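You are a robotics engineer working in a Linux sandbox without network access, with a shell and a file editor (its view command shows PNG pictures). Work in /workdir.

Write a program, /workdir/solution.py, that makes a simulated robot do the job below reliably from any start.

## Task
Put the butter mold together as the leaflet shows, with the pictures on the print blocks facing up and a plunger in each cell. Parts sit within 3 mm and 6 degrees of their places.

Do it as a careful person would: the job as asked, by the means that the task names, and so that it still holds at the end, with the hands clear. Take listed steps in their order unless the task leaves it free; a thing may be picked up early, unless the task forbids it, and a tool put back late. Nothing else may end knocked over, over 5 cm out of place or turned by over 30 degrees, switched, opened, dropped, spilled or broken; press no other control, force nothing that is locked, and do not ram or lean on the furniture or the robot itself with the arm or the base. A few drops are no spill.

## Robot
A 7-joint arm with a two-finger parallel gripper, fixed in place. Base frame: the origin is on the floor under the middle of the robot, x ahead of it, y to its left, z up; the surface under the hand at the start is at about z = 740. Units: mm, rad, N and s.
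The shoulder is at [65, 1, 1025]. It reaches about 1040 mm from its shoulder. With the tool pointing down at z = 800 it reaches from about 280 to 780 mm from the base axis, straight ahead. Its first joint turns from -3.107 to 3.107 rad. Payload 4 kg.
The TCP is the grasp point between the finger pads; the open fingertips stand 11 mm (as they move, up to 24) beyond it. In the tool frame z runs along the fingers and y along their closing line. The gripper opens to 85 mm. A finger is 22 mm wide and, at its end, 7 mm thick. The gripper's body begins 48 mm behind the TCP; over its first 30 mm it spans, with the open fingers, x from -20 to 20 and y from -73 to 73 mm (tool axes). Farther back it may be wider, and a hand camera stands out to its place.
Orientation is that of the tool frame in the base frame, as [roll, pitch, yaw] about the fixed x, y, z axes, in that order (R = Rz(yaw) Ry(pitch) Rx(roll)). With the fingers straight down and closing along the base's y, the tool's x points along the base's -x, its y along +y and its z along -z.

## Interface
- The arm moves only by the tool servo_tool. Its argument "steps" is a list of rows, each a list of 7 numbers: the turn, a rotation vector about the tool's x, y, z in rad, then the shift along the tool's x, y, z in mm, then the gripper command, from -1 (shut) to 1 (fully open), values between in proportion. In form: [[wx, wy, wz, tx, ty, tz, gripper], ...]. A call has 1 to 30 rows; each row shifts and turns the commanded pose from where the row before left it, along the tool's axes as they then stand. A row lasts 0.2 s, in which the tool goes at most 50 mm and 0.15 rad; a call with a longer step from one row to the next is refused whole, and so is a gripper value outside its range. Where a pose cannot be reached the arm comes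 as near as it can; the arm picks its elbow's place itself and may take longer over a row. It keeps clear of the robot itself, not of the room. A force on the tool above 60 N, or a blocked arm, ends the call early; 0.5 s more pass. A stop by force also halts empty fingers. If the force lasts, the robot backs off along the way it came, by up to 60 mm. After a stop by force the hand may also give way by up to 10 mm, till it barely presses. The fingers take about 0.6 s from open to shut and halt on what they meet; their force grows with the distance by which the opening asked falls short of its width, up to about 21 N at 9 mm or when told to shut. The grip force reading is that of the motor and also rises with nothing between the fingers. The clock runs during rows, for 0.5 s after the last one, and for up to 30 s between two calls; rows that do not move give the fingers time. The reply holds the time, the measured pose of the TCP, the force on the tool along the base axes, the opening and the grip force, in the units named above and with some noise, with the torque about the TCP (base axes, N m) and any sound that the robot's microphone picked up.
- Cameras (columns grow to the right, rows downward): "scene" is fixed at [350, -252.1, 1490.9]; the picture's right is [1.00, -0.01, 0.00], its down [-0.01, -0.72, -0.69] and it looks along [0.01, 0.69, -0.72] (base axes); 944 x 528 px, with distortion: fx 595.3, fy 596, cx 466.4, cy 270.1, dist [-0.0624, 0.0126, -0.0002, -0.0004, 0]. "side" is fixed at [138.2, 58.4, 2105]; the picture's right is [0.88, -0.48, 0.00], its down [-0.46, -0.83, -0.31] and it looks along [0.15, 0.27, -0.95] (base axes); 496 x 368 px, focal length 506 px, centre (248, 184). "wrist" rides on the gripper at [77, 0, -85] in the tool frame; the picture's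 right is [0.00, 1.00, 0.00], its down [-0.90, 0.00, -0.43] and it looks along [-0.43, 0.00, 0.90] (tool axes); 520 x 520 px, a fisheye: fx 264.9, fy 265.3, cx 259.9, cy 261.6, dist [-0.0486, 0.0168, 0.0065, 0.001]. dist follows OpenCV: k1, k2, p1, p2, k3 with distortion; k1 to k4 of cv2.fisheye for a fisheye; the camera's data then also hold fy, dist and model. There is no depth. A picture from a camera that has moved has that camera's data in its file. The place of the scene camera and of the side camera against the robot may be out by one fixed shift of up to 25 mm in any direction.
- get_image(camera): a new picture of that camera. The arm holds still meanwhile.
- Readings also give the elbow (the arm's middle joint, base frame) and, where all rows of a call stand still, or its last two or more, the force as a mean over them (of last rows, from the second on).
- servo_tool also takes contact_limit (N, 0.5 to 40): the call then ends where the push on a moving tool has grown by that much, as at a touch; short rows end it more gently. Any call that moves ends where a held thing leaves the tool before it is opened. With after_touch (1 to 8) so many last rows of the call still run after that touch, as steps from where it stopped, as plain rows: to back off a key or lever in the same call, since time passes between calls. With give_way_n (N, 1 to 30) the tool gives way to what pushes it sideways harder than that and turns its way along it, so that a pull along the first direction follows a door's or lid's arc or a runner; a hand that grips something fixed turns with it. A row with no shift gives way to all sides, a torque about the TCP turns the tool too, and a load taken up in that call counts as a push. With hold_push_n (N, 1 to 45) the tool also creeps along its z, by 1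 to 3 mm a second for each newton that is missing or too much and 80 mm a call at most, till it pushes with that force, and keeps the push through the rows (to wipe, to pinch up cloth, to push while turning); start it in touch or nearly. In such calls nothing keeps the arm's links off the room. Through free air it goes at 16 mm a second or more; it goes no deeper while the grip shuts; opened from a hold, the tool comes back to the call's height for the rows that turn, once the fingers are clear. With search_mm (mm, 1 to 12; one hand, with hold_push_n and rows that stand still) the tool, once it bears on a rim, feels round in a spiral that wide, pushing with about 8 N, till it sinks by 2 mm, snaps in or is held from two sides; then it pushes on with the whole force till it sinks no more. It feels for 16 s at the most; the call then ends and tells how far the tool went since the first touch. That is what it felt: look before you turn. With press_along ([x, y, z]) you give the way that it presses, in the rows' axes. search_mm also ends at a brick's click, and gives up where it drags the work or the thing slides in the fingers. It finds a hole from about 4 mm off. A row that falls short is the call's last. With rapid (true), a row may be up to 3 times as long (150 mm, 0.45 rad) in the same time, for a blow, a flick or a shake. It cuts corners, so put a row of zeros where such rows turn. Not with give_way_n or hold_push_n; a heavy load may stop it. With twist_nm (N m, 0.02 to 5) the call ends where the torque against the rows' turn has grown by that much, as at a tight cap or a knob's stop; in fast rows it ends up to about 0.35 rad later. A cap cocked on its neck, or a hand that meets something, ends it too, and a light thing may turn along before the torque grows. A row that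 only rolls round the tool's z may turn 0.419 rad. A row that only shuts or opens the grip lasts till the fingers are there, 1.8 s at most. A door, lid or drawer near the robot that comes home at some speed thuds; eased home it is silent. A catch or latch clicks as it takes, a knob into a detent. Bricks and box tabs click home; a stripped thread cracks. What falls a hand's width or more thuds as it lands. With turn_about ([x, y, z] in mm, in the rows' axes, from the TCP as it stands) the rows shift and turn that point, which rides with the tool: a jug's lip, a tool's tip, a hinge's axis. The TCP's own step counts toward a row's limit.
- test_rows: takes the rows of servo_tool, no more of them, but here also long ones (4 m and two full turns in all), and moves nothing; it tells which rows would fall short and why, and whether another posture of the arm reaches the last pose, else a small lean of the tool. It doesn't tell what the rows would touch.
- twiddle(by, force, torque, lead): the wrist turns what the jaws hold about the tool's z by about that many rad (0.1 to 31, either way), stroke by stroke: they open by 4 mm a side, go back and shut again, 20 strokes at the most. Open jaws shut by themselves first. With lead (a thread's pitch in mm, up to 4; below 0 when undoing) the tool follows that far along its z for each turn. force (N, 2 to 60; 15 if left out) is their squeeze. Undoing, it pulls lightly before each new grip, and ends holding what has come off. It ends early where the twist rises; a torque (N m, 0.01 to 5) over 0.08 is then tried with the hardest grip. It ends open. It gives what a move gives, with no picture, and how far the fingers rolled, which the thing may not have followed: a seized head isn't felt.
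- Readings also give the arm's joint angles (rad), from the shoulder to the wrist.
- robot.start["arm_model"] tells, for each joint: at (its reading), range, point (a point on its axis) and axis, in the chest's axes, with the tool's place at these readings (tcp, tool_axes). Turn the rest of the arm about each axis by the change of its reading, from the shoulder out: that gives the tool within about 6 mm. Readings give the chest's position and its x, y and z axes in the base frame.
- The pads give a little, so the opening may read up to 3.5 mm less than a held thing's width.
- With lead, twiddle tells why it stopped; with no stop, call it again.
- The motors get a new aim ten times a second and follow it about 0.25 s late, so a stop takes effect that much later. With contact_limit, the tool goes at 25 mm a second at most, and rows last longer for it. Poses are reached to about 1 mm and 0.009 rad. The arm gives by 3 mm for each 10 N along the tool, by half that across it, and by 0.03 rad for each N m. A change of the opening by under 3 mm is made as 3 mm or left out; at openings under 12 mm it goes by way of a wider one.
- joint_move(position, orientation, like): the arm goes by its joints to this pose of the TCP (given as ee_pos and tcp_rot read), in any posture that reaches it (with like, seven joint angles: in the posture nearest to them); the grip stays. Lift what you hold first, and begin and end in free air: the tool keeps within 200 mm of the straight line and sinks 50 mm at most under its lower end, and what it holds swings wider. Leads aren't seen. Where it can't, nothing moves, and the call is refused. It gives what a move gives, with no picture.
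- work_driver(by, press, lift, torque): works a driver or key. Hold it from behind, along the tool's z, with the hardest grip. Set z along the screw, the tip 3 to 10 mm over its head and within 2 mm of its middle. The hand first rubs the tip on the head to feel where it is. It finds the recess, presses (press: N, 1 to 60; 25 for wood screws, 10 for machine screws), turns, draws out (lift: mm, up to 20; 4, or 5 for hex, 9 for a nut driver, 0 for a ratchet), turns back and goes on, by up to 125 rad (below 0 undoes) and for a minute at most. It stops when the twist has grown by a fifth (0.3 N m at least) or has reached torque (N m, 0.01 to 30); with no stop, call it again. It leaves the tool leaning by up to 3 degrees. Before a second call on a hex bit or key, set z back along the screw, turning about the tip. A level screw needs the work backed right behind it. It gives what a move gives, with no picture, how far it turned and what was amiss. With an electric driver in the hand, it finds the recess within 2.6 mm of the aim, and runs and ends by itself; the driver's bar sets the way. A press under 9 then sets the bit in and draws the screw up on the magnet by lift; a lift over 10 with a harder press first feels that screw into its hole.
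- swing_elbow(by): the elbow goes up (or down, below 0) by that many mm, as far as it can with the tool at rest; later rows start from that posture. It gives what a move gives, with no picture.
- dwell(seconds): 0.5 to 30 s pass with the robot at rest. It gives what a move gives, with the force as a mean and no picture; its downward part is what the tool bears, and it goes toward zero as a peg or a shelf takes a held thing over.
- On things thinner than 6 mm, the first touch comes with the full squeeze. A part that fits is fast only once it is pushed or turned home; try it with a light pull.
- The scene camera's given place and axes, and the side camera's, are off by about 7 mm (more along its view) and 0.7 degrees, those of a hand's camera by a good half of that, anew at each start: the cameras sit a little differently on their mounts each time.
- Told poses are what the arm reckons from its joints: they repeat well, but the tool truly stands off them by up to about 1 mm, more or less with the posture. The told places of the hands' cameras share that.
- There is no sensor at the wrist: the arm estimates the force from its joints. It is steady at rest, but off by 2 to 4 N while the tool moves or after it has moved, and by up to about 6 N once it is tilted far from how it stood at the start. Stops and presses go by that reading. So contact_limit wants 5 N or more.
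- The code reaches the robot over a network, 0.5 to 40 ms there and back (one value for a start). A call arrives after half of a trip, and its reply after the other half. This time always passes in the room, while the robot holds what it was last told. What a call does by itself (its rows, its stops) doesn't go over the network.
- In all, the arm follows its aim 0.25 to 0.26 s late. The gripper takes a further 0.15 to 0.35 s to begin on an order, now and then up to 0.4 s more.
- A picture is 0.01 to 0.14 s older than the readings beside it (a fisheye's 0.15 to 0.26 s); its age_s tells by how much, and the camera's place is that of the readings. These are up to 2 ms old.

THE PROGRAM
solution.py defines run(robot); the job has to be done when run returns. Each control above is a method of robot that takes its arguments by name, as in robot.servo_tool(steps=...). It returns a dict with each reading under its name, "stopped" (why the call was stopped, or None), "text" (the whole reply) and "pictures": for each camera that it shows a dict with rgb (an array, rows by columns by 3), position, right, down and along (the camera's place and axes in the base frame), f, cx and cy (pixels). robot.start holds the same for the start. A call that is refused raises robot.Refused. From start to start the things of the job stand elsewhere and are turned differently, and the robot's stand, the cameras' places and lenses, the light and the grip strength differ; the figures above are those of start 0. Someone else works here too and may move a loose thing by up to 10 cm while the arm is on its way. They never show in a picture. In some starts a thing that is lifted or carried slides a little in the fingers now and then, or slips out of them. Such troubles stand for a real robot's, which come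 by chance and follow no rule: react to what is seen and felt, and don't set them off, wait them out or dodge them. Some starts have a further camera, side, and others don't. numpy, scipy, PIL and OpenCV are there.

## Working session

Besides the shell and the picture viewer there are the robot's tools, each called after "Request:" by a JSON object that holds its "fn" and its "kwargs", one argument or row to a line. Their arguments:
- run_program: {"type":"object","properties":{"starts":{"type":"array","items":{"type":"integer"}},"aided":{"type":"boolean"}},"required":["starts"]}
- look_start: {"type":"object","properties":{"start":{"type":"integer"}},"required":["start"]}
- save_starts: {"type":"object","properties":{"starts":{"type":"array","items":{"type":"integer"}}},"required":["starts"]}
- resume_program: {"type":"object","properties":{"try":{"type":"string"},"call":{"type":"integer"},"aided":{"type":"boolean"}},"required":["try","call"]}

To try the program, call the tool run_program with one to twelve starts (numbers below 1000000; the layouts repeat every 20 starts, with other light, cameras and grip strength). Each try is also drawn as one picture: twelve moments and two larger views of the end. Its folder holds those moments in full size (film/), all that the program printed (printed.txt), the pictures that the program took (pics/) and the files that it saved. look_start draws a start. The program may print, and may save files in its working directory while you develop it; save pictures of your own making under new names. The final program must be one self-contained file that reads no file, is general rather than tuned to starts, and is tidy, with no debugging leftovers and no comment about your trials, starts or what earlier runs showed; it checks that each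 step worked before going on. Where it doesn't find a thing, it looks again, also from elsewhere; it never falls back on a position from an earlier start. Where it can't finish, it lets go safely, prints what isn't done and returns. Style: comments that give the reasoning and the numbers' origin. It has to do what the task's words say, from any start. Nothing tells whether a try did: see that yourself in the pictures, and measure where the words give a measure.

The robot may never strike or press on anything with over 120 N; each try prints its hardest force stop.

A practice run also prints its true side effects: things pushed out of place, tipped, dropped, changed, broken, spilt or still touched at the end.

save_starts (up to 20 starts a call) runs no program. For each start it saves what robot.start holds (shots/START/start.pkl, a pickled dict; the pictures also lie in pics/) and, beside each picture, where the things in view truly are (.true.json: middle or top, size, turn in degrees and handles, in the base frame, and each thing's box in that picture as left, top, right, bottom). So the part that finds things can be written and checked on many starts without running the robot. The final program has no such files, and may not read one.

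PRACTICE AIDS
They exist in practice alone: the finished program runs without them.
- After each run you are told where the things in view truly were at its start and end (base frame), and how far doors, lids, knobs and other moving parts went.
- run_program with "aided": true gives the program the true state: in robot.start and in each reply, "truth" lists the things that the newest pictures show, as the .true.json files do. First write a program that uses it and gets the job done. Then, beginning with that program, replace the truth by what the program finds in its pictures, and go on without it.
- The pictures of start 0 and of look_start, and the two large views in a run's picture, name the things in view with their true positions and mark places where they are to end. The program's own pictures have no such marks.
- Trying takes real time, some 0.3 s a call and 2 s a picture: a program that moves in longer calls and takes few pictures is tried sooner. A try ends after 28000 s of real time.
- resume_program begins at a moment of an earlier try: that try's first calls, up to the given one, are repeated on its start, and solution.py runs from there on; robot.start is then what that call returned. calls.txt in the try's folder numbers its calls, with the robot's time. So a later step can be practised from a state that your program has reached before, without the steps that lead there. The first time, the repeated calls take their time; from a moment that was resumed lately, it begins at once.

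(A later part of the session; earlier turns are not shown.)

```bash
cd /workdir && wc -l src/*.py dev/*.py && cat src/00_head.py src/10_geom.py src/20_vision.py
```

```text
   10 src/00_head.py
   86 src/10_geom.py
  326 src/20_vision.py
   77 src/22_search.py
   45 src/23_calib.py
   87 src/25_parts.py
  128 src/30_arm.py
  117 src/40_bench.py
  113 src/50_plan.py
  288 src/60_job.py
   10 dev/aims.py
   15 dev/brief.py
   41 dev/cal.py
    6 dev/calls.py
   28 dev/collect.py
    4 dev/ed.py
   21 dev/exp1.py
   29 dev/footer.py
   29 dev/g.py
   59 dev/lib.py
    6 dev/pics.py
    7 dev/plot.py
   36 dev/replay.py
   66 dev/shape.py
 1634 total
import copy
import functools
import itertools

import cv2
import numpy as np
from scipy.optimize import least_squares
from scipy.spatial import cKDTree
from scipy.spatial.transform import Rotation
VERBOSE = False  #DBG


# ---------------------------------------------------------------- poses

UP = np.array([0, 0, 1.0])


def turn(rotvec):
    return cv2.Rodrigues(np.asarray(rotvec, float))[0]


def rotvec_of(R):
    return Rotation.from_matrix(R).as_rotvec()


def frame(p=(0, 0, 0), R=None):
    T = np.eye(4)
    T[:3, 3] = p
    if R is not None:
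        T[:3, :3] = R
    return T


def flat(x, y, z, yaw=0.0):
    """The pose of a thing that stands level."""
    return frame((x, y, z), turn((0, 0, yaw)))


def apply(T, points):
    return np.asarray(points, float) @ T[:3, :3].T + T[:3, 3]


def inverse(T):
    return frame(-T[:3, :3].T @ T[:3, 3], T[:3, :3].T)


def shifted(T, shift):
    """T moved along the axes of the frame that it is given in."""
    return frame(T[:3, 3] + shift, T[:3, :3])


def stepped(T, step):
    """T moved by step[:3] and turned by step[3:] in its own axes."""
    return T @ frame(step[:3], turn(step[3:]))


def parts_of(T):
    """T as a shift and a rotation vector."""
    return np.r_[T[:3, 3], rotvec_of(T[:3, :3])]


def yaw_of(T):
    return np.arctan2(T[1, 0], T[0, 0])


def tilt_of(T):
    return np.arccos(np.clip(T[2, 2], -1, 1))


def wrap(angle, period=2 * np.pi):
    return (angle + period / 2) % period - period / 2


def hand_pose(p, heading, lean=0.0):
    """Fingers down, the camera's side towards heading; lean swings the tips that way."""
    return frame(p, turn((0, 0, heading)) @ np.diag([1.0, -1, -1]) @ turn((0, lean, 0)))


def box(x0, x1, y0, y1, z0, z1):
    return [[min(x0, x1), min(y0, y1), z0], [max(x0, x1), max(y0, y1), z1]]


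def box_distance(points, boxes):
    """Distance of each point from the nearest box, below zero inside it."""
    gap = np.maximum(boxes[:, 0] - points[:, None], points[:, None] - boxes[:, 1])
    return (np.linalg.norm(np.maximum(gap, 0), axis=2) + np.minimum(gap.max(2), 0)).min(1)


def blocked(points, eye, boxes):
    """Which of the sight lines from the points to the eye pass through a box."""
    way = eye - points
    way[np.abs(way) < 1e-9] = 1e-9
    a = (boxes[:, 0] - points[:, None]) / way[:, None]
    b = (boxes[:, 1] - points[:, None]) / way[:, None]
    enter, leave = np.minimum(a, b).max(2), np.maximum(a, b).min(2)
    return ((leave > np.maximum(enter, 0)) & (enter < 1)).any(1)


# ---------------------------------------------------------------- shapes

class Shape:
    """A part as boxes and one upright round peg (radius, foot, top), with points on its edges.

    Its origin is the middle of its underside. rounding is the radius of its edges, and border is
    half the side of a square printed on its top.
    """

    def __init__(self, name, boxes, peg=None, spacing=2.5, rounding=0.0, border=None):
        self.name, self.peg, self.rounding, self.border = name, peg, rounding, border
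        self.boxes = np.array(boxes, float)
        self.solid = self.boxes
        if peg:
            r, foot, top = peg
            self.solid = np.concatenate([self.boxes, [box(-r, r, -r, r, foot, top)]])
        self.height = self.solid[:, 1, 2].max()
        self.half = self.solid[:, 1, :2].max(0)
        found = [self.edge_points(b, axis, a, c, spacing)
                 for b in self.boxes for axis in range(3) for a in (0, 1) for c in (0, 1)]
        self.points, self.along, self.outward = (np.concatenate(x) for x in zip(*found))
        self.bounds = np.array([[self.solid[:, 0].min(0), self.solid[:, 1].max(0)]])
        self.skin = np.vstack([self.outline(np.array(eye))[0][::2] for eye in ((999, 0, 0), (0, 999, 0))]
                              if peg else [self.points[::2]])

    def edge_points(self, b, axis, side1, side2, spacing):
        """Points on one edge of a box, where it is an outer edge of the whole part too."""
        u, v = (axis + 1) % 3, (axis + 2) % 3
        length = b[1, axis] - b[0, axis]
        count = max(1, int((length - 2) / spacing), min(int(length / 1.5), 6 * (spacing <= 2)))
        points = np.zeros((count, 3))
        points[:, axis] = b[0, axis] + 1 + (np.arange(count) + 0.5) * (length - 2) / count
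        points[:, u], points[:, v] = b[side1, u], b[side2, v]
        du, dv = np.eye(3)[u] * (2 * side1 - 1), np.eye(3)[v] * (2 * side2 - 1)
        for probe in (du + dv, du - dv, dv - du):
            points = points[box_distance(points + 0.1 * probe, self.boxes) > 0]
        return points, np.tile(np.eye(3)[axis], (len(points), 1)), np.tile(du + dv, (len(points), 1))

    def outline(self, eye):
        """Points, directions and outward sides of all edges, the peg's as seen from eye."""
        if not self.peg:
            return self.points, self.along, self.outward
        r, foot, top = self.peg
        towards = np.arctan2(eye[1], eye[0])
        aside = np.arccos(min(r / max(np.hypot(eye[0], eye[1]), 1e-6), 1))
        levels = np.arange(foot + 2, top - 2, 2.5)
        rim = towards + np.linspace(aside + 0.2, 2 * np.pi - aside - 0.2, 9)
        angles = np.concatenate([np.repeat([towards - aside, towards + aside], len(levels)), rim])
        radial = np.stack([np.cos(angles), np.sin(angles), 0 * angles], 1)
        on_rim = (np.arange(len(angles)) >= 2 * len(levels))[:, None]
        points = r * radial + np.outer(np.concatenate([levels, levels, np.full(len(rim), top)]), (0, 0, 1))
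        along = np.where(on_rim, np.cross((0, 0, 1), radial), (0, 0, 1))
        return (np.vstack([self.points, points]), np.vstack([self.along, along]),
                np.vstack([self.outward, radial + on_rim * (0, 0, 1)]))

    def rounded(self, points, along, outward, eye):
        """Where rounded edges show: at the outline where only one of their faces is seen, else midway."""
        corner = (outward ** 2).sum(1, keepdims=True) > 1.5
        side = np.cross(along, eye - points)
        side *= np.sign((side * outward).sum(1, keepdims=True)) / (np.linalg.norm(side, axis=1, keepdims=True) + 1e-9)
        normal = np.where((side * outward).sum(1, keepdims=True) > 1, side, outward / np.sqrt(2))
        return points + corner * self.rounding * (normal - outward)

    def print_lines(self):
        """Points and directions of the printed square, short of its round corners."""
        quarters = [turn((0, 0, k * np.pi / 2)) for k in range(4)]
        side = [(self.border, y, self.height) for y in np.linspace(3 - self.border, self.border - 3, 16)]
        return np.vstack([side @ R.T for R in quarters]), np.repeat([R[:, 1] for R in quarters], len(side), axis=0)

    def cover(self):
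        """Boxes that hide what lies behind them; the peg as a cross that stays inside its outline."""
        if not self.peg:
            return self.boxes
        r, foot, top = self.peg
        return np.concatenate([self.boxes, [box(-a * r, a * r, -b * r, b * r, foot, top - 0.5)
                                            for a, b in ((0.92, 0.38), (0.7, 0.7), (0.38, 0.92))]])


class Thing:
    """A shape at a pose."""

    def __init__(self, shape, T):
        self.shape, self.T = shape, T

    def gap(self, other, far=25.0):
        """The distance between the two things, up to far; below zero where they overlap."""
        least = far
        for a, b in ((self, other), (other, self)):
            relative = inverse(b.T) @ a.T
            low, high = a.shape.bounds[0]
            middle, half = apply(relative, (low + high) / 2), np.abs(relative[:3, :3]) @ (high - low) / 2
            if box_distance(middle[None], b.shape.bounds + [-half, half])[0] > far:
                return far
            points = apply(relative, a.shape.skin)
            points = points[box_distance(points, b.shape.bounds) < far]
            if len(points):
                least = min(least, box_distance(points, b.shape.solid).min())
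        return least


def fingertip(width):
    """How far the tips stand beyond the TCP: they swing on 57 mm links, from 11 mm open to 24 shut."""
    return 11 + 0.955 * (np.sqrt(57.15 ** 2 - (width / 2 - 4.9) ** 2) - 43.0)


def hand_boxes(width):
    """The hand at this opening in the tool frame, as measured in pictures. The first four are the fingers."""
    tip, w = fingertip(width), width / 2
    boxes = [box(-11, 11, s * w, s * (w + 7), tip - 40, tip) for s in (-1, 1)]
    boxes += [box(-9, 9, s * (w + 7), s * (w + 13), tip - 40, tip - 4) for s in (-1, 1)]
    boxes += [box(-20, 20, s * w, s * (w + 15), tip - 55, tip - 39) for s in (-1, 1)]
    boxes += [box(-14, 14, s * w, s * (w + 31), tip - 62, tip - 41) for s in (-1, 1)]
    boxes += [box(-20, 20, s * 0.7 * w, s * (w + 10), -100, tip - 55) for s in (-1, 1)]
    knuckles = max(w + 31, 66)
    return np.array(boxes + [
        box(-20, 20, -20, 20, -100, -48),
        box(-14, 14, -knuckles, knuckles, -110, -55), box(-55, 42, -42, 42, -310, -78),
        box(42, 103, -17, 17, -125, -76), box(30, 78, -48, 48, -170, -130)], float)


@functools.lru_cache(None)
def hand_shape(width):
    return Shape("hand", hand_boxes(width))


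# ---------------------------------------------------------------- pictures

class View:
    """One picture with its camera's pose; for the wrist camera also the hand's pose and opening."""

    def __init__(self, picture, camera, tool=None, width=None):
        self.rgb, self.camera, self.tool, self.width = picture["rgb"], camera, tool, width
        self.focal = np.array([picture["f"], picture.get("fy", picture["f"])])
        self.centre = np.array([picture["cx"], picture["cy"]])
        self.dist = picture.get("dist", np.zeros(5))
        self.fisheye = picture.get("model") == "fisheye"
        self.smooth = cv2.GaussianBlur(self.rgb.astype(np.float32), (0, 0), 0.7)
        self.layers = [self.smooth]

    def shared_with(self, other):
        """A view with only the edges that both pictures have: those of the hand and of what it holds."""
        both = copy.copy(self)
        both.layers = self.layers + other.layers
        return both

    @property
    def eye(self):
        return self.camera[:3, 3]

    def project(self, points):
        c = (points - self.eye) @ self.camera[:3, :3]
        r, k = np.hypot(c[..., 0], c[..., 1]) + 1e-9, self.dist
        angle = np.arctan2(r, c[..., 2])
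        if self.fisheye:
            a2 = np.minimum(angle, 1.3) ** 2
            radius = angle * (1 + a2 * (k[0] + a2 * (k[1] + a2 * (k[2] + a2 * k[3]))))
        else:
            t = np.tan(np.minimum(angle, 1.2))
            radius = t * (1 + k[0] * t ** 2 + k[1] * t ** 4)
        return self.centre + self.focal * c[..., :2] * (radius / r)[..., None]

    def inside(self, pixels, margin=6):
        size = np.array(self.rgb.shape[1::-1])
        ok = ((pixels > margin) & (pixels < size - 1 - margin)).all(-1)
        if self.fisheye:
            # The fisheye's image circle has a radius of some 280 px.
            ok &= np.linalg.norm(pixels - self.centre, axis=-1) < 278 - margin
        return ok

    def sample(self, pixels, image=None):
        pixels = pixels.astype(np.float32)
        image = self.smooth if image is None else image
        return cv2.remap(image, pixels[..., 0], pixels[..., 1], cv2.INTER_LINEAR, borderMode=cv2.BORDER_REPLICATE)

    def shows(self, points, others=(), slack=1.0):
        """Which points are in the picture and hidden neither by the hand nor by the other things."""
        ok = self.inside(self.project(points))
        covers = [(thing.T, thing.shape.cover()) for thing in others]
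        if self.tool is not None:
            covers.append((self.tool, hand_boxes(self.width)[:-2]))
        for T, boxes in covers:
            back = inverse(T)
            ok[ok] = ~blocked(apply(back, points[ok]), apply(back, self.eye), boxes + [[-slack], [slack]])
        return ok


class Edges:
    """The edges of a shape that one view shows, and the picture's contrast across each."""

    STEP = 0.5

    def __init__(self, shape, T, view, others, reach):
        eye = apply(inverse(T), view.eye)
        points, along, outward = shape.outline(eye)
        printed = np.zeros(len(points), bool)
        if shape.border and eye[2] - shape.height > 0.5 * np.linalg.norm(eye) and np.linalg.norm(eye) < 0.8 * view.focal[0]:
            # From close by, the printed square is crisper than the rounded edges next to it, and takes their place.
            lower = points[:, 2] < shape.height - 0.5
            lines, ways = shape.print_lines()
            points, along = np.vstack([points[lower], lines]), np.vstack([along[lower], ways])
            outward = np.vstack([outward[lower], np.tile((0, 0, 1), (len(lines), 1))])
            printed = np.arange(len(points)) >= lower.sum()
        seen = ~blocked(points + 0.05 * outward, eye, shape.cover())
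        seen[seen] = view.shows(apply(T, points[seen]), others)
        points, along, printed = shape.rounded(points, along, outward, eye)[seen], along[seen], printed[seen]
        pixels = view.project(apply(T, points))
        tangent = view.project(apply(T, points + along)) - pixels
        scale = np.linalg.norm(tangent, axis=1)
        keep = scale > 0.2
        self.view, self.points, self.pixels = view, points[keep], pixels[keep]
        tangent = tangent[keep] / scale[keep, None]
        self.normal = tangent[:, ::-1] * (-1, 1)
        self.offsets = np.arange(-reach, reach + 0.01, self.STEP)
        self.contrast = np.zeros((len(self.points), len(self.offsets)), np.float32)
        self.crowded = np.zeros(len(self.points), bool)
        if not len(self.points):
            return
        across = np.arange(-reach - self.STEP, reach + self.STEP + 0.01, self.STEP)
        lines = self.pixels[:, None] + across[None, :, None] * self.normal[:, None]
        self.contrast += 1
        for layer in view.layers:
            colours = sum(view.sample(lines + side * tangent[:, None], layer) for side in (-1.2, 0, 1.2)) / 3
            steps = np.linalg.norm(colours[:, 2:] - colours[:, :-2], axis=2) / np.sqrt(3)
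            # A printed line is a dip in brightness, not a step.
            dips = 8 * np.maximum(cv2.blur(np.diff(colours.mean(2), 2, axis=1), (3, 1)), 0)
            self.contrast *= np.where(printed[keep, None], dips, steps) ** (1 / len(view.layers))
        # Two edges under 3.5 px apart blur into each other, so neither shows its true place.
        i, j = cKDTree(self.pixels).query_pairs(4.5, output_type="ndarray").T
        offside = np.linalg.norm(np.cross(self.points[j] - self.points[i], along[keep][i]), axis=1)
        close = ((np.abs(((self.pixels[j] - self.pixels[i]) * self.normal[i]).sum(1)) < 3.5) & (offside > 1.5)
                 & (np.abs((tangent[i] * tangent[j]).sum(1)) > 0.9))
        self.crowded[i[close]] = self.crowded[j[close]] = True

    def moves(self, T, camera_step=None):
        """How far each edge moves across itself in the picture if the part stands at T."""
        points = apply(T, self.points)
        if camera_step is not None:
            camera = self.view.camera
            points = apply(camera @ inverse(stepped(camera, camera_step)), points)
        return ((self.view.project(points) - self.pixels) * self.normal).sum(1)

    def slopes(self, T, pivot=np.eye(4)):
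        return np.stack([self.moves(stepped(T @ pivot, step) @ inverse(pivot)) for step in np.eye(6) * 1e-3], 1) / 1e-3

    def peaks(self, spread):
        """The offset of the likeliest picture edge for each model edge, and its contrast."""
        c = self.contrast
        summit = (c[:, 1:-1] >= c[:, :-2]) & (c[:, 1:-1] > c[:, 2:])
        score = summit * np.sqrt(c[:, 1:-1]) * np.exp(-0.5 * (self.offsets[1:-1] / spread) ** 2)
        best, rows = score.argmax(1) + 1, np.arange(len(c))
        left, middle, right = c[rows, best - 1], c[rows, best], c[rows, best + 1]
        fine = 0.5 * (left - right) / np.minimum(left - 2 * middle + right, -1e-6)
        return self.offsets[best] + self.STEP * np.clip(fine, -1, 1), middle * (score.max(1, initial=0) > 0)

    def weights(self, spread):
        offset, contrast = self.peaks(spread)
        weight = contrast ** 2 / (contrast ** 2 + 16) / (1 + (offset / (0.4 * spread)) ** 2) ** 2
        return offset, weight * np.where(self.crowded, 0.1, 1)


def snap(shape, T, views, others, ranges, pivot=np.eye(4)):
    """The pose whose edges meet the most contrast, within the ranges along and about the axes of pivot."""
    ranges = np.asarray(ranges, float)
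    travels = ranges * np.repeat([1, max(*shape.half, shape.height / 2)], 3)
    reach = min(45, int(1.5 * travels.max() * max(v.focal[0] / np.linalg.norm(v.eye - T[:3, 3]) for v in views)) + 6)
    trials = np.array(list(itertools.product(*(np.linspace(-r, r, 2 * min(int(np.ceil(t / 0.7)), 10) + 1)
                                               for r, t in zip(ranges, travels)))))
    # Of two poses that look alike, the nearer one wins.
    scores = -2 * ((trials / (ranges + 1e-9)) ** 2).sum(1)
    for view in views:
        edges = Edges(shape, T, view, others, reach)
        some = np.arange(0, len(edges.points), len(edges.points) // 250 + 1)
        if len(some):
            contrast = np.sqrt(cv2.GaussianBlur(edges.contrast[some], (7, 1), 1.5))
            index = (trials @ edges.slopes(T, pivot)[some].T + reach) / Edges.STEP
            index = np.clip(np.rint(index).astype(int), 0, contrast.shape[1] - 1)
            scores += (contrast - contrast.mean(1, keepdims=True))[np.arange(len(some)), index].sum(1)
    return stepped(T @ pivot, trials[scores.argmax()]) @ inverse(pivot)


def level_ranges(shape, shift):
    """Ranges for snap within which a standing thing's ends move by shift."""
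    return shift, shift, 0, 0, 0, shift / shape.half.max()


def fit(shape, T, views, others, doubt, prior=None, pivot=np.eye(4), spreads=(2.5, 1.5, 1.0, 0.8)):
    """Lays the shape's edges onto those in the views.

    doubt says how far the pose may be from the prior, along and about the axes of pivot, a frame
    that rides with the shape. Returns the pose and the agreement there.
    """
    prior = T if prior is None else prior
    stiffness = np.diag(1 / np.asarray(doubt, float) ** 2)
    for spread in spreads:
        away = inverse(prior @ pivot) @ T @ pivot
        H, g = stiffness.copy(), -stiffness @ parts_of(away)
        for view in views:
            edges = Edges(shape, T, view, others, int(2.5 * spread) + 1)
            if len(edges.points):
                offset, weight = edges.weights(spread)
                J = edges.slopes(T, pivot)
                # Neighbouring points err alike, so each counts as good to a whole pixel only.
                H += J.T @ (J * weight[:, None])
                g += J.T @ (offset * weight)
        T = stepped(T @ pivot, np.linalg.solve(H, g)) @ inverse(pivot)
    return T, agreement(shape, T, views, others)


def support(shape, T, views, others):
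    """How many points on the shape's visible edges lie on an edge in the pictures, and how many there are."""
    hits = total = 0
    for view in views:
        edges = Edges(shape, T, view, others, 3)
        if len(edges.points):
            offset, contrast = edges.peaks(1.5)
            clear = ~edges.crowded
            hits += ((np.abs(offset) < 1.0) & (contrast > 2.5))[clear].sum()
            total += clear.sum()
    return hits, total


def agreement(shape, T, views, others):
    hits, total = support(shape, T, views, others)
    return hits / max(total, 25)
```

```bash
cd /workdir && cat src/22_search.py src/23_calib.py src/25_parts.py
```

```text
# ---------------------------------------------------------------- searching

# A colour is told by three logarithms, taken against the table's colour so that exposure and
# colour cast drop out: green, red over green, green over blue. These are the ranges of each stuff.
STUFFS = {
    "marble": ((0.12, 2.0), (-0.06, 0.06), (-0.06, 0.08)),
    "paper": ((-0.08, 0.3), (0.035, 0.10), (0.08, 0.20)),
    "light wood": ((-0.65, 0.4), (0.10, 0.33), (0.30, 0.70)),
    "dark wood": ((-1.80, -0.6), (0.19, 0.41), (0.14, 0.48)),
    "red tray": ((-1.80, -0.5), (0.50, 1.20), (-0.10, 0.30)),
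    "green tray": ((-1.60, -0.3), (-0.60, -0.12), (0.10, 0.50)),
}


def likeness(colours, stuff, table_colour):
    """From 1 for colours inside the stuff's ranges to 0 for those well outside."""
    r, g, b = np.moveaxis(np.log(np.maximum(colours, 4) / table_colour), -1, 0)
    like = 1
    for value, (low, high), fade in zip((g, r - g, g - b), STUFFS[stuff], (0.15, 0.05, 0.07)):
        like = like * np.clip(1 + np.minimum(value - low, high - value) / fade, 0, 1)
    return like


def edge_field(image, faint):
    """Edges as complex numbers: twice their direction, and a size that levels off at 1 above faint."""
    slope = cv2.Sobel(image, cv2.CV_32F, 1, 0) / 8 + 1j * cv2.Sobel(image, cv2.CV_32F, 0, 1) / 8
    field = (np.atleast_3d(slope) ** 2).mean(2)
    return field / (np.abs(field) + faint ** 2)


class Map:
    """The views laid out flat at one height and averaged. Only what lies at that height stays sharp."""

    def __init__(self, views, centre, half, step, stuff, table_colour):
        self.step = step
        count = 4 * int(half / step / 2)
        line = (np.arange(count) - count // 2) * step
        self.points = np.dstack([*np.meshgrid(line, line), np.zeros((count, count))]) + centre
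        self.edges, self.like, self.weight = 0, 0, 0
        for view in views:
            coarse = self.points[2::4, 2::4].reshape(-1, 3)
            # Near and steep sights count most: they are sharper, and less is hidden in them.
            way = view.eye - coarse
            weight = view.shows(coarse) * (300 * way[:, 2] / (way ** 2).sum(1)) ** 3
            weight = cv2.erode(weight.reshape(count // 4, -1).astype(np.float32), np.ones((3, 3)))
            weight = cv2.resize(weight, (count, count))
            colours = view.sample(view.project(self.points))
            self.edges = self.edges + weight * edge_field(colours, 1.5 * step)
            self.like = self.like + weight * likeness(colours, stuff, table_colour)
            self.weight = self.weight + weight
        self.edges, self.like = self.edges / (self.weight + 0.01), self.like / (self.weight + 0.01)

    def matches(self, shape, level, yaws, most):
        """The poses at which the shape's cut at this level best fits the map's edges and colour."""
        count = int((np.hypot(*shape.half) + 10) / self.step)
        line = np.arange(-count, count + 1) * self.step
        grid = np.dstack([*np.meshgrid(line, line), np.full((len(line), len(line)), level - 0.5)]).reshape(-1, 3)
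        cut = shape.boxes[(shape.boxes[:, 0, 2] < level - 0.5) & (shape.boxes[:, 1, 2] > level - 0.5)]
        cut = cut + [[-0.01, -0.01, -99], [0.01, 0.01, 99]]
        best, best_yaw = np.full(self.like.shape, -1.0), np.zeros(self.like.shape)
        for yaw in yaws:
            gap = box_distance(grid @ turn((0, 0, yaw)), cut).reshape(len(line), -1).astype(np.float32)
            inside = cv2.GaussianBlur((gap < 0.1).astype(np.float32), (0, 0), 0.8)
            ring = ((gap > 2) & (gap < 9)).astype(np.float32)
            colour = cv2.filter2D(self.like.astype(np.float32), -1, inside / inside.sum() - 0.6 * ring / ring.sum())
            back = np.exp(-2j * yaw)
            outline = (edge_field(inside, 0.2) * back).real.astype(np.float32)
            edges = cv2.filter2D((self.edges * back).real.astype(np.float32), -1, outline / np.abs(outline).sum())
            score = np.sqrt(np.maximum(colour, 0) * np.maximum(edges, 0))
            best_yaw[score > best] = yaw
            best = np.maximum(best, score)
        rows, columns = np.nonzero((best == cv2.dilate(best, np.ones((9, 9)))) & (best > 0.15))
        order = np.argsort(-best[rows, columns])[:most]
        return [(best[i, j], flat(*(self.points[i, j] - (0, 0, level)), best_yaw[i, j]))
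                for i, j in zip(rows[order], columns[order])]


# ---------------------------------------------------------------- the wrist camera's mount

# The mount as the task gives it; the true one is off by some 4 mm and 0.007 rad at each start.
MOUNT = frame((76.7, 0, -84.5), turn((-0.349, -0.3485, 1.5425)))
MOUNT_DOUBT = np.array([4, 4, 4, 0.007, 0.007, 0.007])


def calibrate(shape, T, views):
    """The camera's mount and the pose of a level thing, from views of it with the hand at various turns."""
    corners = np.array(list(itertools.product(*shape.boxes[0].T)))

    def poses(x):
        for view in views:
            view.camera = view.tool @ stepped(MOUNT, x[4:])
        return stepped(T, (*x[:3], 0, 0, x[3]))

    def misses(x, seen):
        points = apply(poses(x), corners)
        return np.concatenate([trust * (view.project(points) - pixels).ravel() for view, pixels, trust in seen]
                              + [x[4:] / MOUNT_DOUBT])

    # Each view is first fitted by itself, so that no edge is taken for its neighbour.
    x = np.zeros(10)
    for shift in (14, 8, 4):
        seen = []
        for view in views:
            own = snap(shape, poses(x), [view], (), (shift, shift, 0, 0, 0, shift / 350))
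            own, agreed = fit(shape, own, [view], (), (6, 6, 8, 0.015, 0.015, 0.02), spreads=(4, 3, 2, 1.5, 1))
            seen.append((view, view.project(apply(own, corners)), agreed ** 6))
        x = least_squares(misses, x, loss="soft_l1", x_scale=np.r_[4, 4, 4, 0.01, MOUNT_DOUBT], args=(seen,)).x
    for spread in (2.5, 1.5, 1.0, 0.8):
        H = np.diag(np.r_[np.full(4, 1e-6), MOUNT_DOUBT ** -2.0])
        g, pose = -H @ x, poses(x)
        for view in views:
            edges = Edges(shape, pose, view, (), int(2.5 * spread) + 1)
            if len(edges.points):
                offset, weight = edges.weights(spread)
                J = np.column_stack([edges.slopes(pose)[:, [0, 1, 2, 5]]]
                                    + [edges.moves(pose, step) / 1e-3 for step in np.eye(6) * 1e-3])
                H += J.T @ (J * weight[:, None])
                g += J.T @ (offset * weight)
        x = x + np.linalg.solve(H, g)
    return stepped(MOUNT, x[4:]), poses(x)


# ---------------------------------------------------------------- the parts
# Sizes were measured by laying the edges onto close pictures from several sides.

BOTH = (-1, 1)
PITCH = 54.0
GROOVES = PITCH * np.arange(-2, 3)
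CELLS = PITCH * (np.arange(4) - 1.5)

BASE = Shape("base", [box(-158, 158, -58, 58, 0, 14), box(-146.6, 146.6, -21.4, 21.4, 14, 19.1)]
             + [box(-158, 158, s * 34.6, s * 58, 14, 24) for s in BOTH]
             + [box(s * 146.6, s * 158, -34.6, 34.6, 14, 24) for s in BOTH]
             + [box(s * 103.1, s * 146.6, -21.4, 21.4, 19.1, 24) for s in BOTH]
             + [box(x - 4.8, x + 4.8, -21.4, 21.4, 19.1, 24) for x in GROOVES[1:-1]], spacing=4)
BOARD = Shape("board", [box(-123.3, 123.3, -6.05, 1.1, 0, 62.2)]
              + [box(x - 21.7, x + 21.7, 1.1, 6.05, 0, 62.2) for x in CELLS]
              + [box(s * 113.2, s * 123.3, 1.1, 6.05, 0, 62.2) for s in BOTH]
              + [box(s * 123.3, s * 138.2, -6.05, 6.05, 0, 56.1) for s in BOTH]
              + [box(s * 138.2, s * 145.9, -6.05, 6.05, 0, 62.2) for s in BOTH], spacing=3, rounding=0.85)
DIVIDER = Shape("divider", [box(-5.05, 5.05, -26.4, 26.4, 0, 66.3)], spacing=2, rounding=2.3)
BLOCK = Shape("block", [box(-21.1, 21.1, -21.1, 21.1, 0, 20)], rounding=1.0, border=18.35)
CLAMP = Shape("clamp", [box(-7, 7, -43.5, 43.5, 22.5, 34.2)] + [box(-7, 7, s * 34.5, s * 43.5, 0, 22.5) for s in BOTH],
              peg=(6.85, 34.2, 53.3), spacing=2, rounding=1.0)
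PLUNGER = Shape("plunger", [box(-20.8, 20.8, -20.8, 20.8, 0, 13.7)], peg=(7.93, 13.7, 71), rounding=0.6)

# The leaflet is a stiff sheet that leans back by 0.52 rad; its lower edge is what the search looks for.
SHEET = Shape("leaflet", [box(-212, 212, 0, 1, 0, 308)], spacing=8)
SHEET_FOOT = Shape("leaflet", [box(-212, 212, 0, 30, 0, 1)], spacing=50)
SHEET_ROOM = Shape("leaflet", [box(-218, 218, -6, 10, -4, 318)], spacing=4)
SHEET_LEAN = 0.52
TABLE = Shape("table", [box(-2000, 2000, -2000, 2000, -50, 0)], spacing=1000)
TRAY_FLOOR = 4.0


def tray_shape(length, width):
    x, y = length / 2 + 1, width / 2 + 1
    return Shape("tray", [box(-x, x, -y, y, 0, TRAY_FLOOR)] + [box(-x, x, s * y, s * (y - 8), 0, 12) for s in BOTH]
                 + [box(s * x, s * (x - 8), -y, y, 0, 12) for s in BOTH], spacing=4)


class Kind:
    """How a kind of part is found, held and put in.

    stuff, level: the colour and height of the face that is searched for; period: the turn after
    which the part looks the same; width: what the fingers close on; tips: the fingertips' height
    over the part's underside; headings: the turns of the hand against the part that give a hold;
    seats: the part's places on the base; entry: how far above its seat it can first touch the mold.
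    """

    def __init__(self, shape, stuff, level, period, width, tips, headings, seats, entry):
        self.shape, self.name, self.stuff, self.level, self.period = shape, shape.name, stuff, level, period
        self.width, self.tips, self.seats, self.entry = width, tips, seats, entry
        self.grips = [Grip(self, heading, lean) for heading in headings for lean in LEANS]


class Grip:
    """One way to hold a part. tool is the hand's pose and pads the level frame between the pads, in the part's frame."""

    def __init__(self, kind, heading, lean):
        self.heading, self.lean = heading, lean
        # The pads' point of contact lies halfway up the held stretch. A lean dips one corner of the 22 mm wide fingers.
        depth = (kind.shape.height - kind.tips) / 2
        self.pads = flat(0, 0, kind.tips + depth * np.cos(lean) + 11 * abs(np.sin(lean)), heading)
        self.tool = hand_pose(self.pads[:3, 3], heading, lean) @ frame((0, 0, depth - fingertip(kind.width)))


LEANS = (0, 0.15, 0.3, 0.45, 0.6, -0.15, -0.3)
QUARTERS = np.pi / 2 * np.arange(4)
ALL_ROUND = np.pi / 8 * np.arange(16)

# The leaflet's steps 2 to 6, in its order. The fingertips end 3 mm over the base (blocks), over the
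# dividers (plungers) and just over the clamp's bar.
BLOCKS = Kind(BLOCK, "light wood", 20, np.pi / 2, 42, 7.5, QUARTERS, [flat(x, 0, 19.1) for x in CELLS], 5)
BOARDS = Kind(BOARD, "light wood", 62, 2 * np.pi, 12, 34, QUARTERS[::2], [flat(0, -28, 14), flat(0, 28, 14, np.pi)], 25)
DIVIDERS = Kind(DIVIDER, "dark wood", 66, np.pi, 10, 42, QUARTERS[1::2], [flat(x, 0, 24) for x in GROOVES], 52)
CLAMPS = Kind(CLAMP, "dark wood", 34, np.pi, 14, 35.5, ALL_ROUND, [flat(s * 130.75, 0, 47.6) for s in BOTH], 28)
PLUNGERS = Kind(PLUNGER, "light wood", 13.5, np.pi / 2, 16, 53.5, ALL_ROUND, [flat(x, 0, 39.1) for x in CELLS], 51)
STEPS = (BLOCKS, BOARDS, DIVIDERS, CLAMPS, PLUNGERS)


class Part(Thing):
    """A loose part, or with seat (an index into its kind's seats) one that is in the mold."""

    def __init__(self, kind, T):
        super().__init__(kind.shape, T)
        self.kind, self.seat = kind, None
```

```bash
cd /workdir && cat src/30_arm.py src/40_bench.py
```

```text
# ---------------------------------------------------------------- the arm

class Arm:
    """Moves the tool to poses in the base frame and keeps the newest readings."""

    def __init__(self, robot):
        self.robot = robot
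        self.read(robot.start)
        self.aim = self.pose
        self.grip = 1.0
        model = robot.start["arm_model"]
        points = np.array(model["point"]) + robot.start["chest position"]
        self.shoulder = np.array([points[0, 0], points[0, 1], points[1, 2]])
        self.upper = np.linalg.norm(points[3] - points[1])
        self.fore = np.linalg.norm(points[5] - points[3])
        self.hand = np.linalg.norm(np.array(model["tcp"]) - model["point"][5])

    def read(self, reply):
        self.reply = reply
        self.pose = frame(reply["ee_pos"], Rotation.from_euler("xyz", reply["tcp_rot"]).as_matrix())
        self.width = reply["gripper_width"]

    def bearing(self, p):
        return np.arctan2(p[1] - self.shoulder[1], p[0] - self.shoulder[0])

    def joints(self, T):
        """The joint angles for T with the elbow straight up, or None beyond the reach."""
        wrist = T[:3, 3] - self.hand * T[:3, 2]
        way = wrist - self.shoulder
        far = np.linalg.norm(way)
        bend = (far ** 2 - self.upper ** 2 - self.fore ** 2) / (2 * self.upper * self.fore)
        if abs(bend) > 1:
            return None
        q1, q4 = self.bearing(wrist), np.arccos(bend)
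        q2 = np.arccos(way[2] / far) - np.arctan2(self.fore * np.sin(q4), self.upper + self.fore * bend)
        M = (turn((0, 0, q1)) @ turn((0, q2 + q4, 0))).T @ T[:3, :3]
        q5, q6 = np.arctan2(M[1, 2], M[0, 2]), np.arccos(np.clip(M[2, 2], -1, 1))
        q7 = wrap(np.pi - np.arctan2(M[2, 1], -M[2, 0]))
        return np.array([q1, q2, 0, q4, -q5, q6, q7])

    def reaches(self, T, easy=False):
        """Within reach, and clear of the stretched elbow, the straight wrist and the wrist's stop.

        easy allows a little more, for poses that the arm only passes.
        """
        q, more = self.joints(T), 0.08 * easy
        return (q is not None and 0.45 - more < q[3] < 2.4 and 0.2 - more < q[5] < 1.95
                and abs(q[4]) < 1.3 + more and abs(q[6]) < 2.85 + more)

    def wrist(self, T):
        """The hand's heading against the arm's bearing."""
        return wrap(np.arctan2(T[0, 1], -T[1, 1]) - self.bearing(T[:3, 3]))

    def path(self, start, goal, speed=1.0):
        """Poses a row apart along a straight line, eased at both ends.

        The wrist turns the way round that does not cross its stop, which lies where the
        camera points at the robot.
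        """
        swing = self.wrist(goal) - self.wrist(start) + wrap(self.bearing(goal[:3, 3]) - self.bearing(start[:3, 3]))
        lean = rotvec_of((turn((0, 0, swing)) @ start[:3, :3]).T @ goal[:3, :3])
        shift = goal[:3, 3] - start[:3, 3]
        # The easing peaks at 1.5 times the mean step; a row takes 50 mm and 0.15 rad at most.
        rows = max(np.linalg.norm(shift) / 32, (abs(swing) + np.linalg.norm(lean)) / 0.095)
        s = np.linspace(0, 1, int(rows / speed) + 2)[1:]
        return [frame(start[:3, 3] + u * shift, turn((0, 0, u * swing)) @ start[:3, :3] @ turn(u * lean))
                for u in s * s * (3 - 2 * s)]

    def follow(self, poses, **options):
        """Runs through the poses, one a row. Returns why it stopped early, or None."""
        for first in range(0, len(poses), 30):
            rows, start = [], self.aim
            for T in poses[first:first + 30]:
                step = inverse(self.aim) @ T
                rows.append([float(v) for v in (*rotvec_of(step[:3, :3]), *step[:3, 3], self.grip)])
                self.aim = T
            self.read(self.robot.servo_tool(steps=rows, **options))
            stop = self.reply["stopped"]
            if stop and "row's line" in stop:
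                line = (self.aim - start)[:3, 3]
                share = (self.pose - start)[:3, 3] @ line / max(line @ line, 1e-9)
                self.aim = stepped(start, share * parts_of(inverse(start) @ self.aim))
                return stop
            if stop or np.linalg.norm((self.pose - self.aim)[:3, 3]) > 5:
                self.aim = self.pose
                return stop or "fell short"
        return None

    def move(self, *goals, speed=1.0):
        """Goes through the goals and rests for two rows, so that a picture shows the end pose."""
        poses = [self.aim]
        for goal in goals:
            poses += self.path(poses[-1], goal, speed)
        stop = self.follow(poses[1:] + poses[-1:] * 2)
        # The motors land within 0.6 mm and 0.0055 rad of their aim; any more means that the aim has drifted.
        shift, swing = (self.pose - self.aim)[:3, 3], rotvec_of(self.pose[:3, :3] @ self.aim[:3, :3].T)
        self.aim = frame(self.aim[:3, 3] + shift - np.clip(shift, -0.6, 0.6),
                         turn(swing - np.clip(swing, -0.0055, 0.0055)) @ self.aim[:3, :3])
        return stop

    def press(self, goal, limit):
        """Goes slowly straight to goal, or until the push has grown by limit. Returns why it stopped, or None."""
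        rows = int(np.linalg.norm(goal[:3, 3] - self.aim[:3, 3]) / 3) + 1
        step = parts_of(inverse(self.aim) @ goal)
        poses = [stepped(self.aim, step * u) for u in np.linspace(0, 1, rows + 1)[1:]]
        return self.follow(poses + poses[-1:], contact_limit=limit)

    def rub_in(self, ways, push):
        """Pushes down with a steady force while going through these small sideways offsets."""
        start = self.aim
        down = [float(v) for v in -start[2, :3]]
        self.follow([shifted(start, way) for way in ways] + [start] * 4, hold_push_n=push, press_along=down)
        # The aim has crept along, and lies 0.3 mm deeper than the tool for each newton.
        self.aim = shifted(start, (self.pose[2, 3] - 0.3 * push - start[2, 3]) * UP)

    def set_opening(self, width):
        self.grip = float(np.clip(width / 42.5 - 1, -1, 1))
        self.follow([self.aim])

    def unfold(self, T):
        """Goes to T by the joints, into the posture with the elbow up."""
        self.read(self.robot.joint_move(
            position=[float(v) for v in T[:3, 3]],
            orientation=[float(v) for v in Rotation.from_matrix(T[:3, :3]).as_euler("xyz")],
            like=[float(v) for v in self.joints(T)]))
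        self.aim = self.pose if self.reply["stopped"] else T


# ---------------------------------------------------------------- what stands on the table

class Unfinished(Exception):
    """The job can't go on."""


class Bench:
    """What is known of the things on the table, and how they are found in views."""

    def __init__(self, table):
        self.table, self.colour = table, None
        self.base = self.leaflet = None
        self.trays, self.parts = [], []

    def screens(self, but=()):
        """The things that can hide others from the camera."""
        return [thing for thing in [self.leaflet, self.base] + self.parts if thing and thing not in but]

    def obstacles(self, but=()):
        things = [Thing(TABLE, frame((0, 0, self.table))), self.base] + self.trays + self.parts
        if self.leaflet:
            things.append(Thing(SHEET_ROOM, self.leaflet.T))
        return [thing for thing in things if thing and thing not in but]

    def loose(self, kind):
        return [part for part in self.parts if part.kind is kind and part.seat is None]

    def seated(self, kind):
        return {part.seat: part for part in self.parts if part.kind is kind and part.seat is not None}

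    def lay_out(self, views, centre, height, half, step, stuff):
        return Map(views, np.array([centre[0], centre[1], self.table + height]), half, step, stuff, self.colour)

    def learn_colour(self, views, centre):
        """The table's colour is the middle one of the greys in the work area."""
        line = np.linspace(-200, 200, 21)
        points = np.array([(centre[0] + x, centre[1] + y, self.table) for x in line for y in line])
        colours = np.concatenate([view.sample(view.project(points)[None])[0][view.shows(points)] for view in views])
        spread = np.ptp(np.log(colours + 4), axis=1)
        self.colour = np.median(colours[spread <= max(0.25, np.quantile(spread, 0.4))], axis=0)

    def spot_base(self, views, centre):
        """The base's rough pose, or None. Its slots score over 0.6 and nothing else scores 0.5."""
        found = self.lay_out(views, centre, 24, 450, 3, "marble").matches(BASE, 24, np.arange(0, np.pi, 0.05), 1)
        return found[0][1] if found and found[0][0] > 0.5 else None

    def find_leaflet(self, views, centre, bearing):
        yaws = bearing - np.pi / 2 + np.arange(-1, 1, 0.035)
        fits = [fit(SHEET, T @ frame((0, 0, 3), turn((-SHEET_LEAN, 0, 0))), views, [self.base],
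                    (8, 5, 1, 0.01, 0.003, 0.03), spreads=(6, 4, 3, 2, 1.5, 1))
                for _, T in self.lay_out(views, centre, 0, 500, 3, "paper").matches(SHEET_FOOT, 1, yaws, 3)]
        T, agreed = max(fits, key=lambda f: f[1], default=(None, 0))
        if agreed > 0.6:
            self.leaflet = Thing(SHEET, T)
        return agreed > 0.6

    def find_trays(self, views, centre):
        """Each tray is the rectangle round the largest patch of its colour."""
        self.trays = []
        for stuff in ("green tray", "red tray"):
            laid = self.lay_out(views, centre, 8, 750, 4, stuff)
            mask = cv2.morphologyEx((laid.like > 0.4).astype(np.uint8), cv2.MORPH_OPEN, np.ones((2, 2)))
            count, labels, sizes, _ = cv2.connectedComponentsWithStats(cv2.dilate(mask, np.ones((9, 9))))
            if count > 1:
                patch = (labels == 1 + sizes[1:, cv2.CC_STAT_AREA].argmax()) & (mask > 0)
                middle, size, degrees = cv2.minAreaRect(laid.points[patch][:, :2].astype(np.float32))
                if min(size) > 100:
                    self.trays.append(Thing(tray_shape(*size), flat(*middle, self.table, np.radians(degrees))))
        return len(self.trays) == 2

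    def missing(self, kind):
        return len(kind.seats) - sum(part.kind is kind for part in self.parts)

    def find_parts(self, views, centre, half):
        """Adds the missing parts that these views show."""
        # A plunger's foot passes for a block, but no block for a plunger: so plungers go first.
        for kind in (BOARDS, PLUNGERS, BLOCKS, DIVIDERS, CLAMPS):
            if not self.missing(kind):
                continue
            laid = self.lay_out(views, centre, kind.level + TRAY_FLOOR - 1, half, 2, kind.stuff)
            yaws = np.arange(0, min(kind.period, np.pi), min(0.11, 5 / kind.shape.half.max()))
            for score, T in laid.matches(kind.shape, kind.level, yaws, 14):
                if self.missing(kind) and score > 0.3:
                    self.try_part(kind, T, views)

    def try_part(self, kind, T, views):
        """Keeps a match as a part if it is not in another thing's place and all its edges are there."""
        others = self.screens()
        if any(Thing(kind.shape, T).gap(other) < -3 for other in others):
            return
        fits = []
        for flip in np.arange(0, kind.period, np.pi):
            rough = snap(kind.shape, stepped(T, (0, 0, 0, 0, 0, flip)), views, others, level_ranges(kind.shape, 3))
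            fits.append(fit(kind.shape, rough, views, others, (3, 3, 3, 0.03, 0.03, 0.05)))
        T, agreed = max(fits, key=lambda f: f[1])
        print("   try", kind.name, T[:3, 3], round(agreed, 2)) if VERBOSE else 0  #DBG
        if agreed > 0.68 and -2.5 < T[2, 3] - self.table < TRAY_FLOOR + 3.5:
            self.parts.append(Part(kind, self.settled(T)))

    def settled(self, T):
        """T, put exactly on the table or a tray's floor if it stands about level there."""
        for floor in (self.table, self.table + TRAY_FLOOR):
            if abs(T[2, 3] - floor) < 1.7 and tilt_of(T) < 0.025:
                return flat(T[0, 3], T[1, 3], floor, yaw_of(T))
        return T

    def seat_pose(self, kind, index):
        """Where the part belongs. Each has under a millimetre of play, so it goes by the parts that guide it."""
        seat, boards = kind.seats[index], self.seated(BOARDS)
        if kind in (BLOCKS, BOARDS) or len(boards) < 2:
            return self.base.T @ seat
        back = inverse(self.base.T)
        right, left = (apply(back @ boards[i].T, (s * seat[0, 3], 0, 0)) for i, s in enumerate((1, -1)))
        across = left - right
        return self.base.T @ flat(*((left + right) / 2)[:2], seat[2, 3], np.arctan2(-across[0], across[1]))
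```

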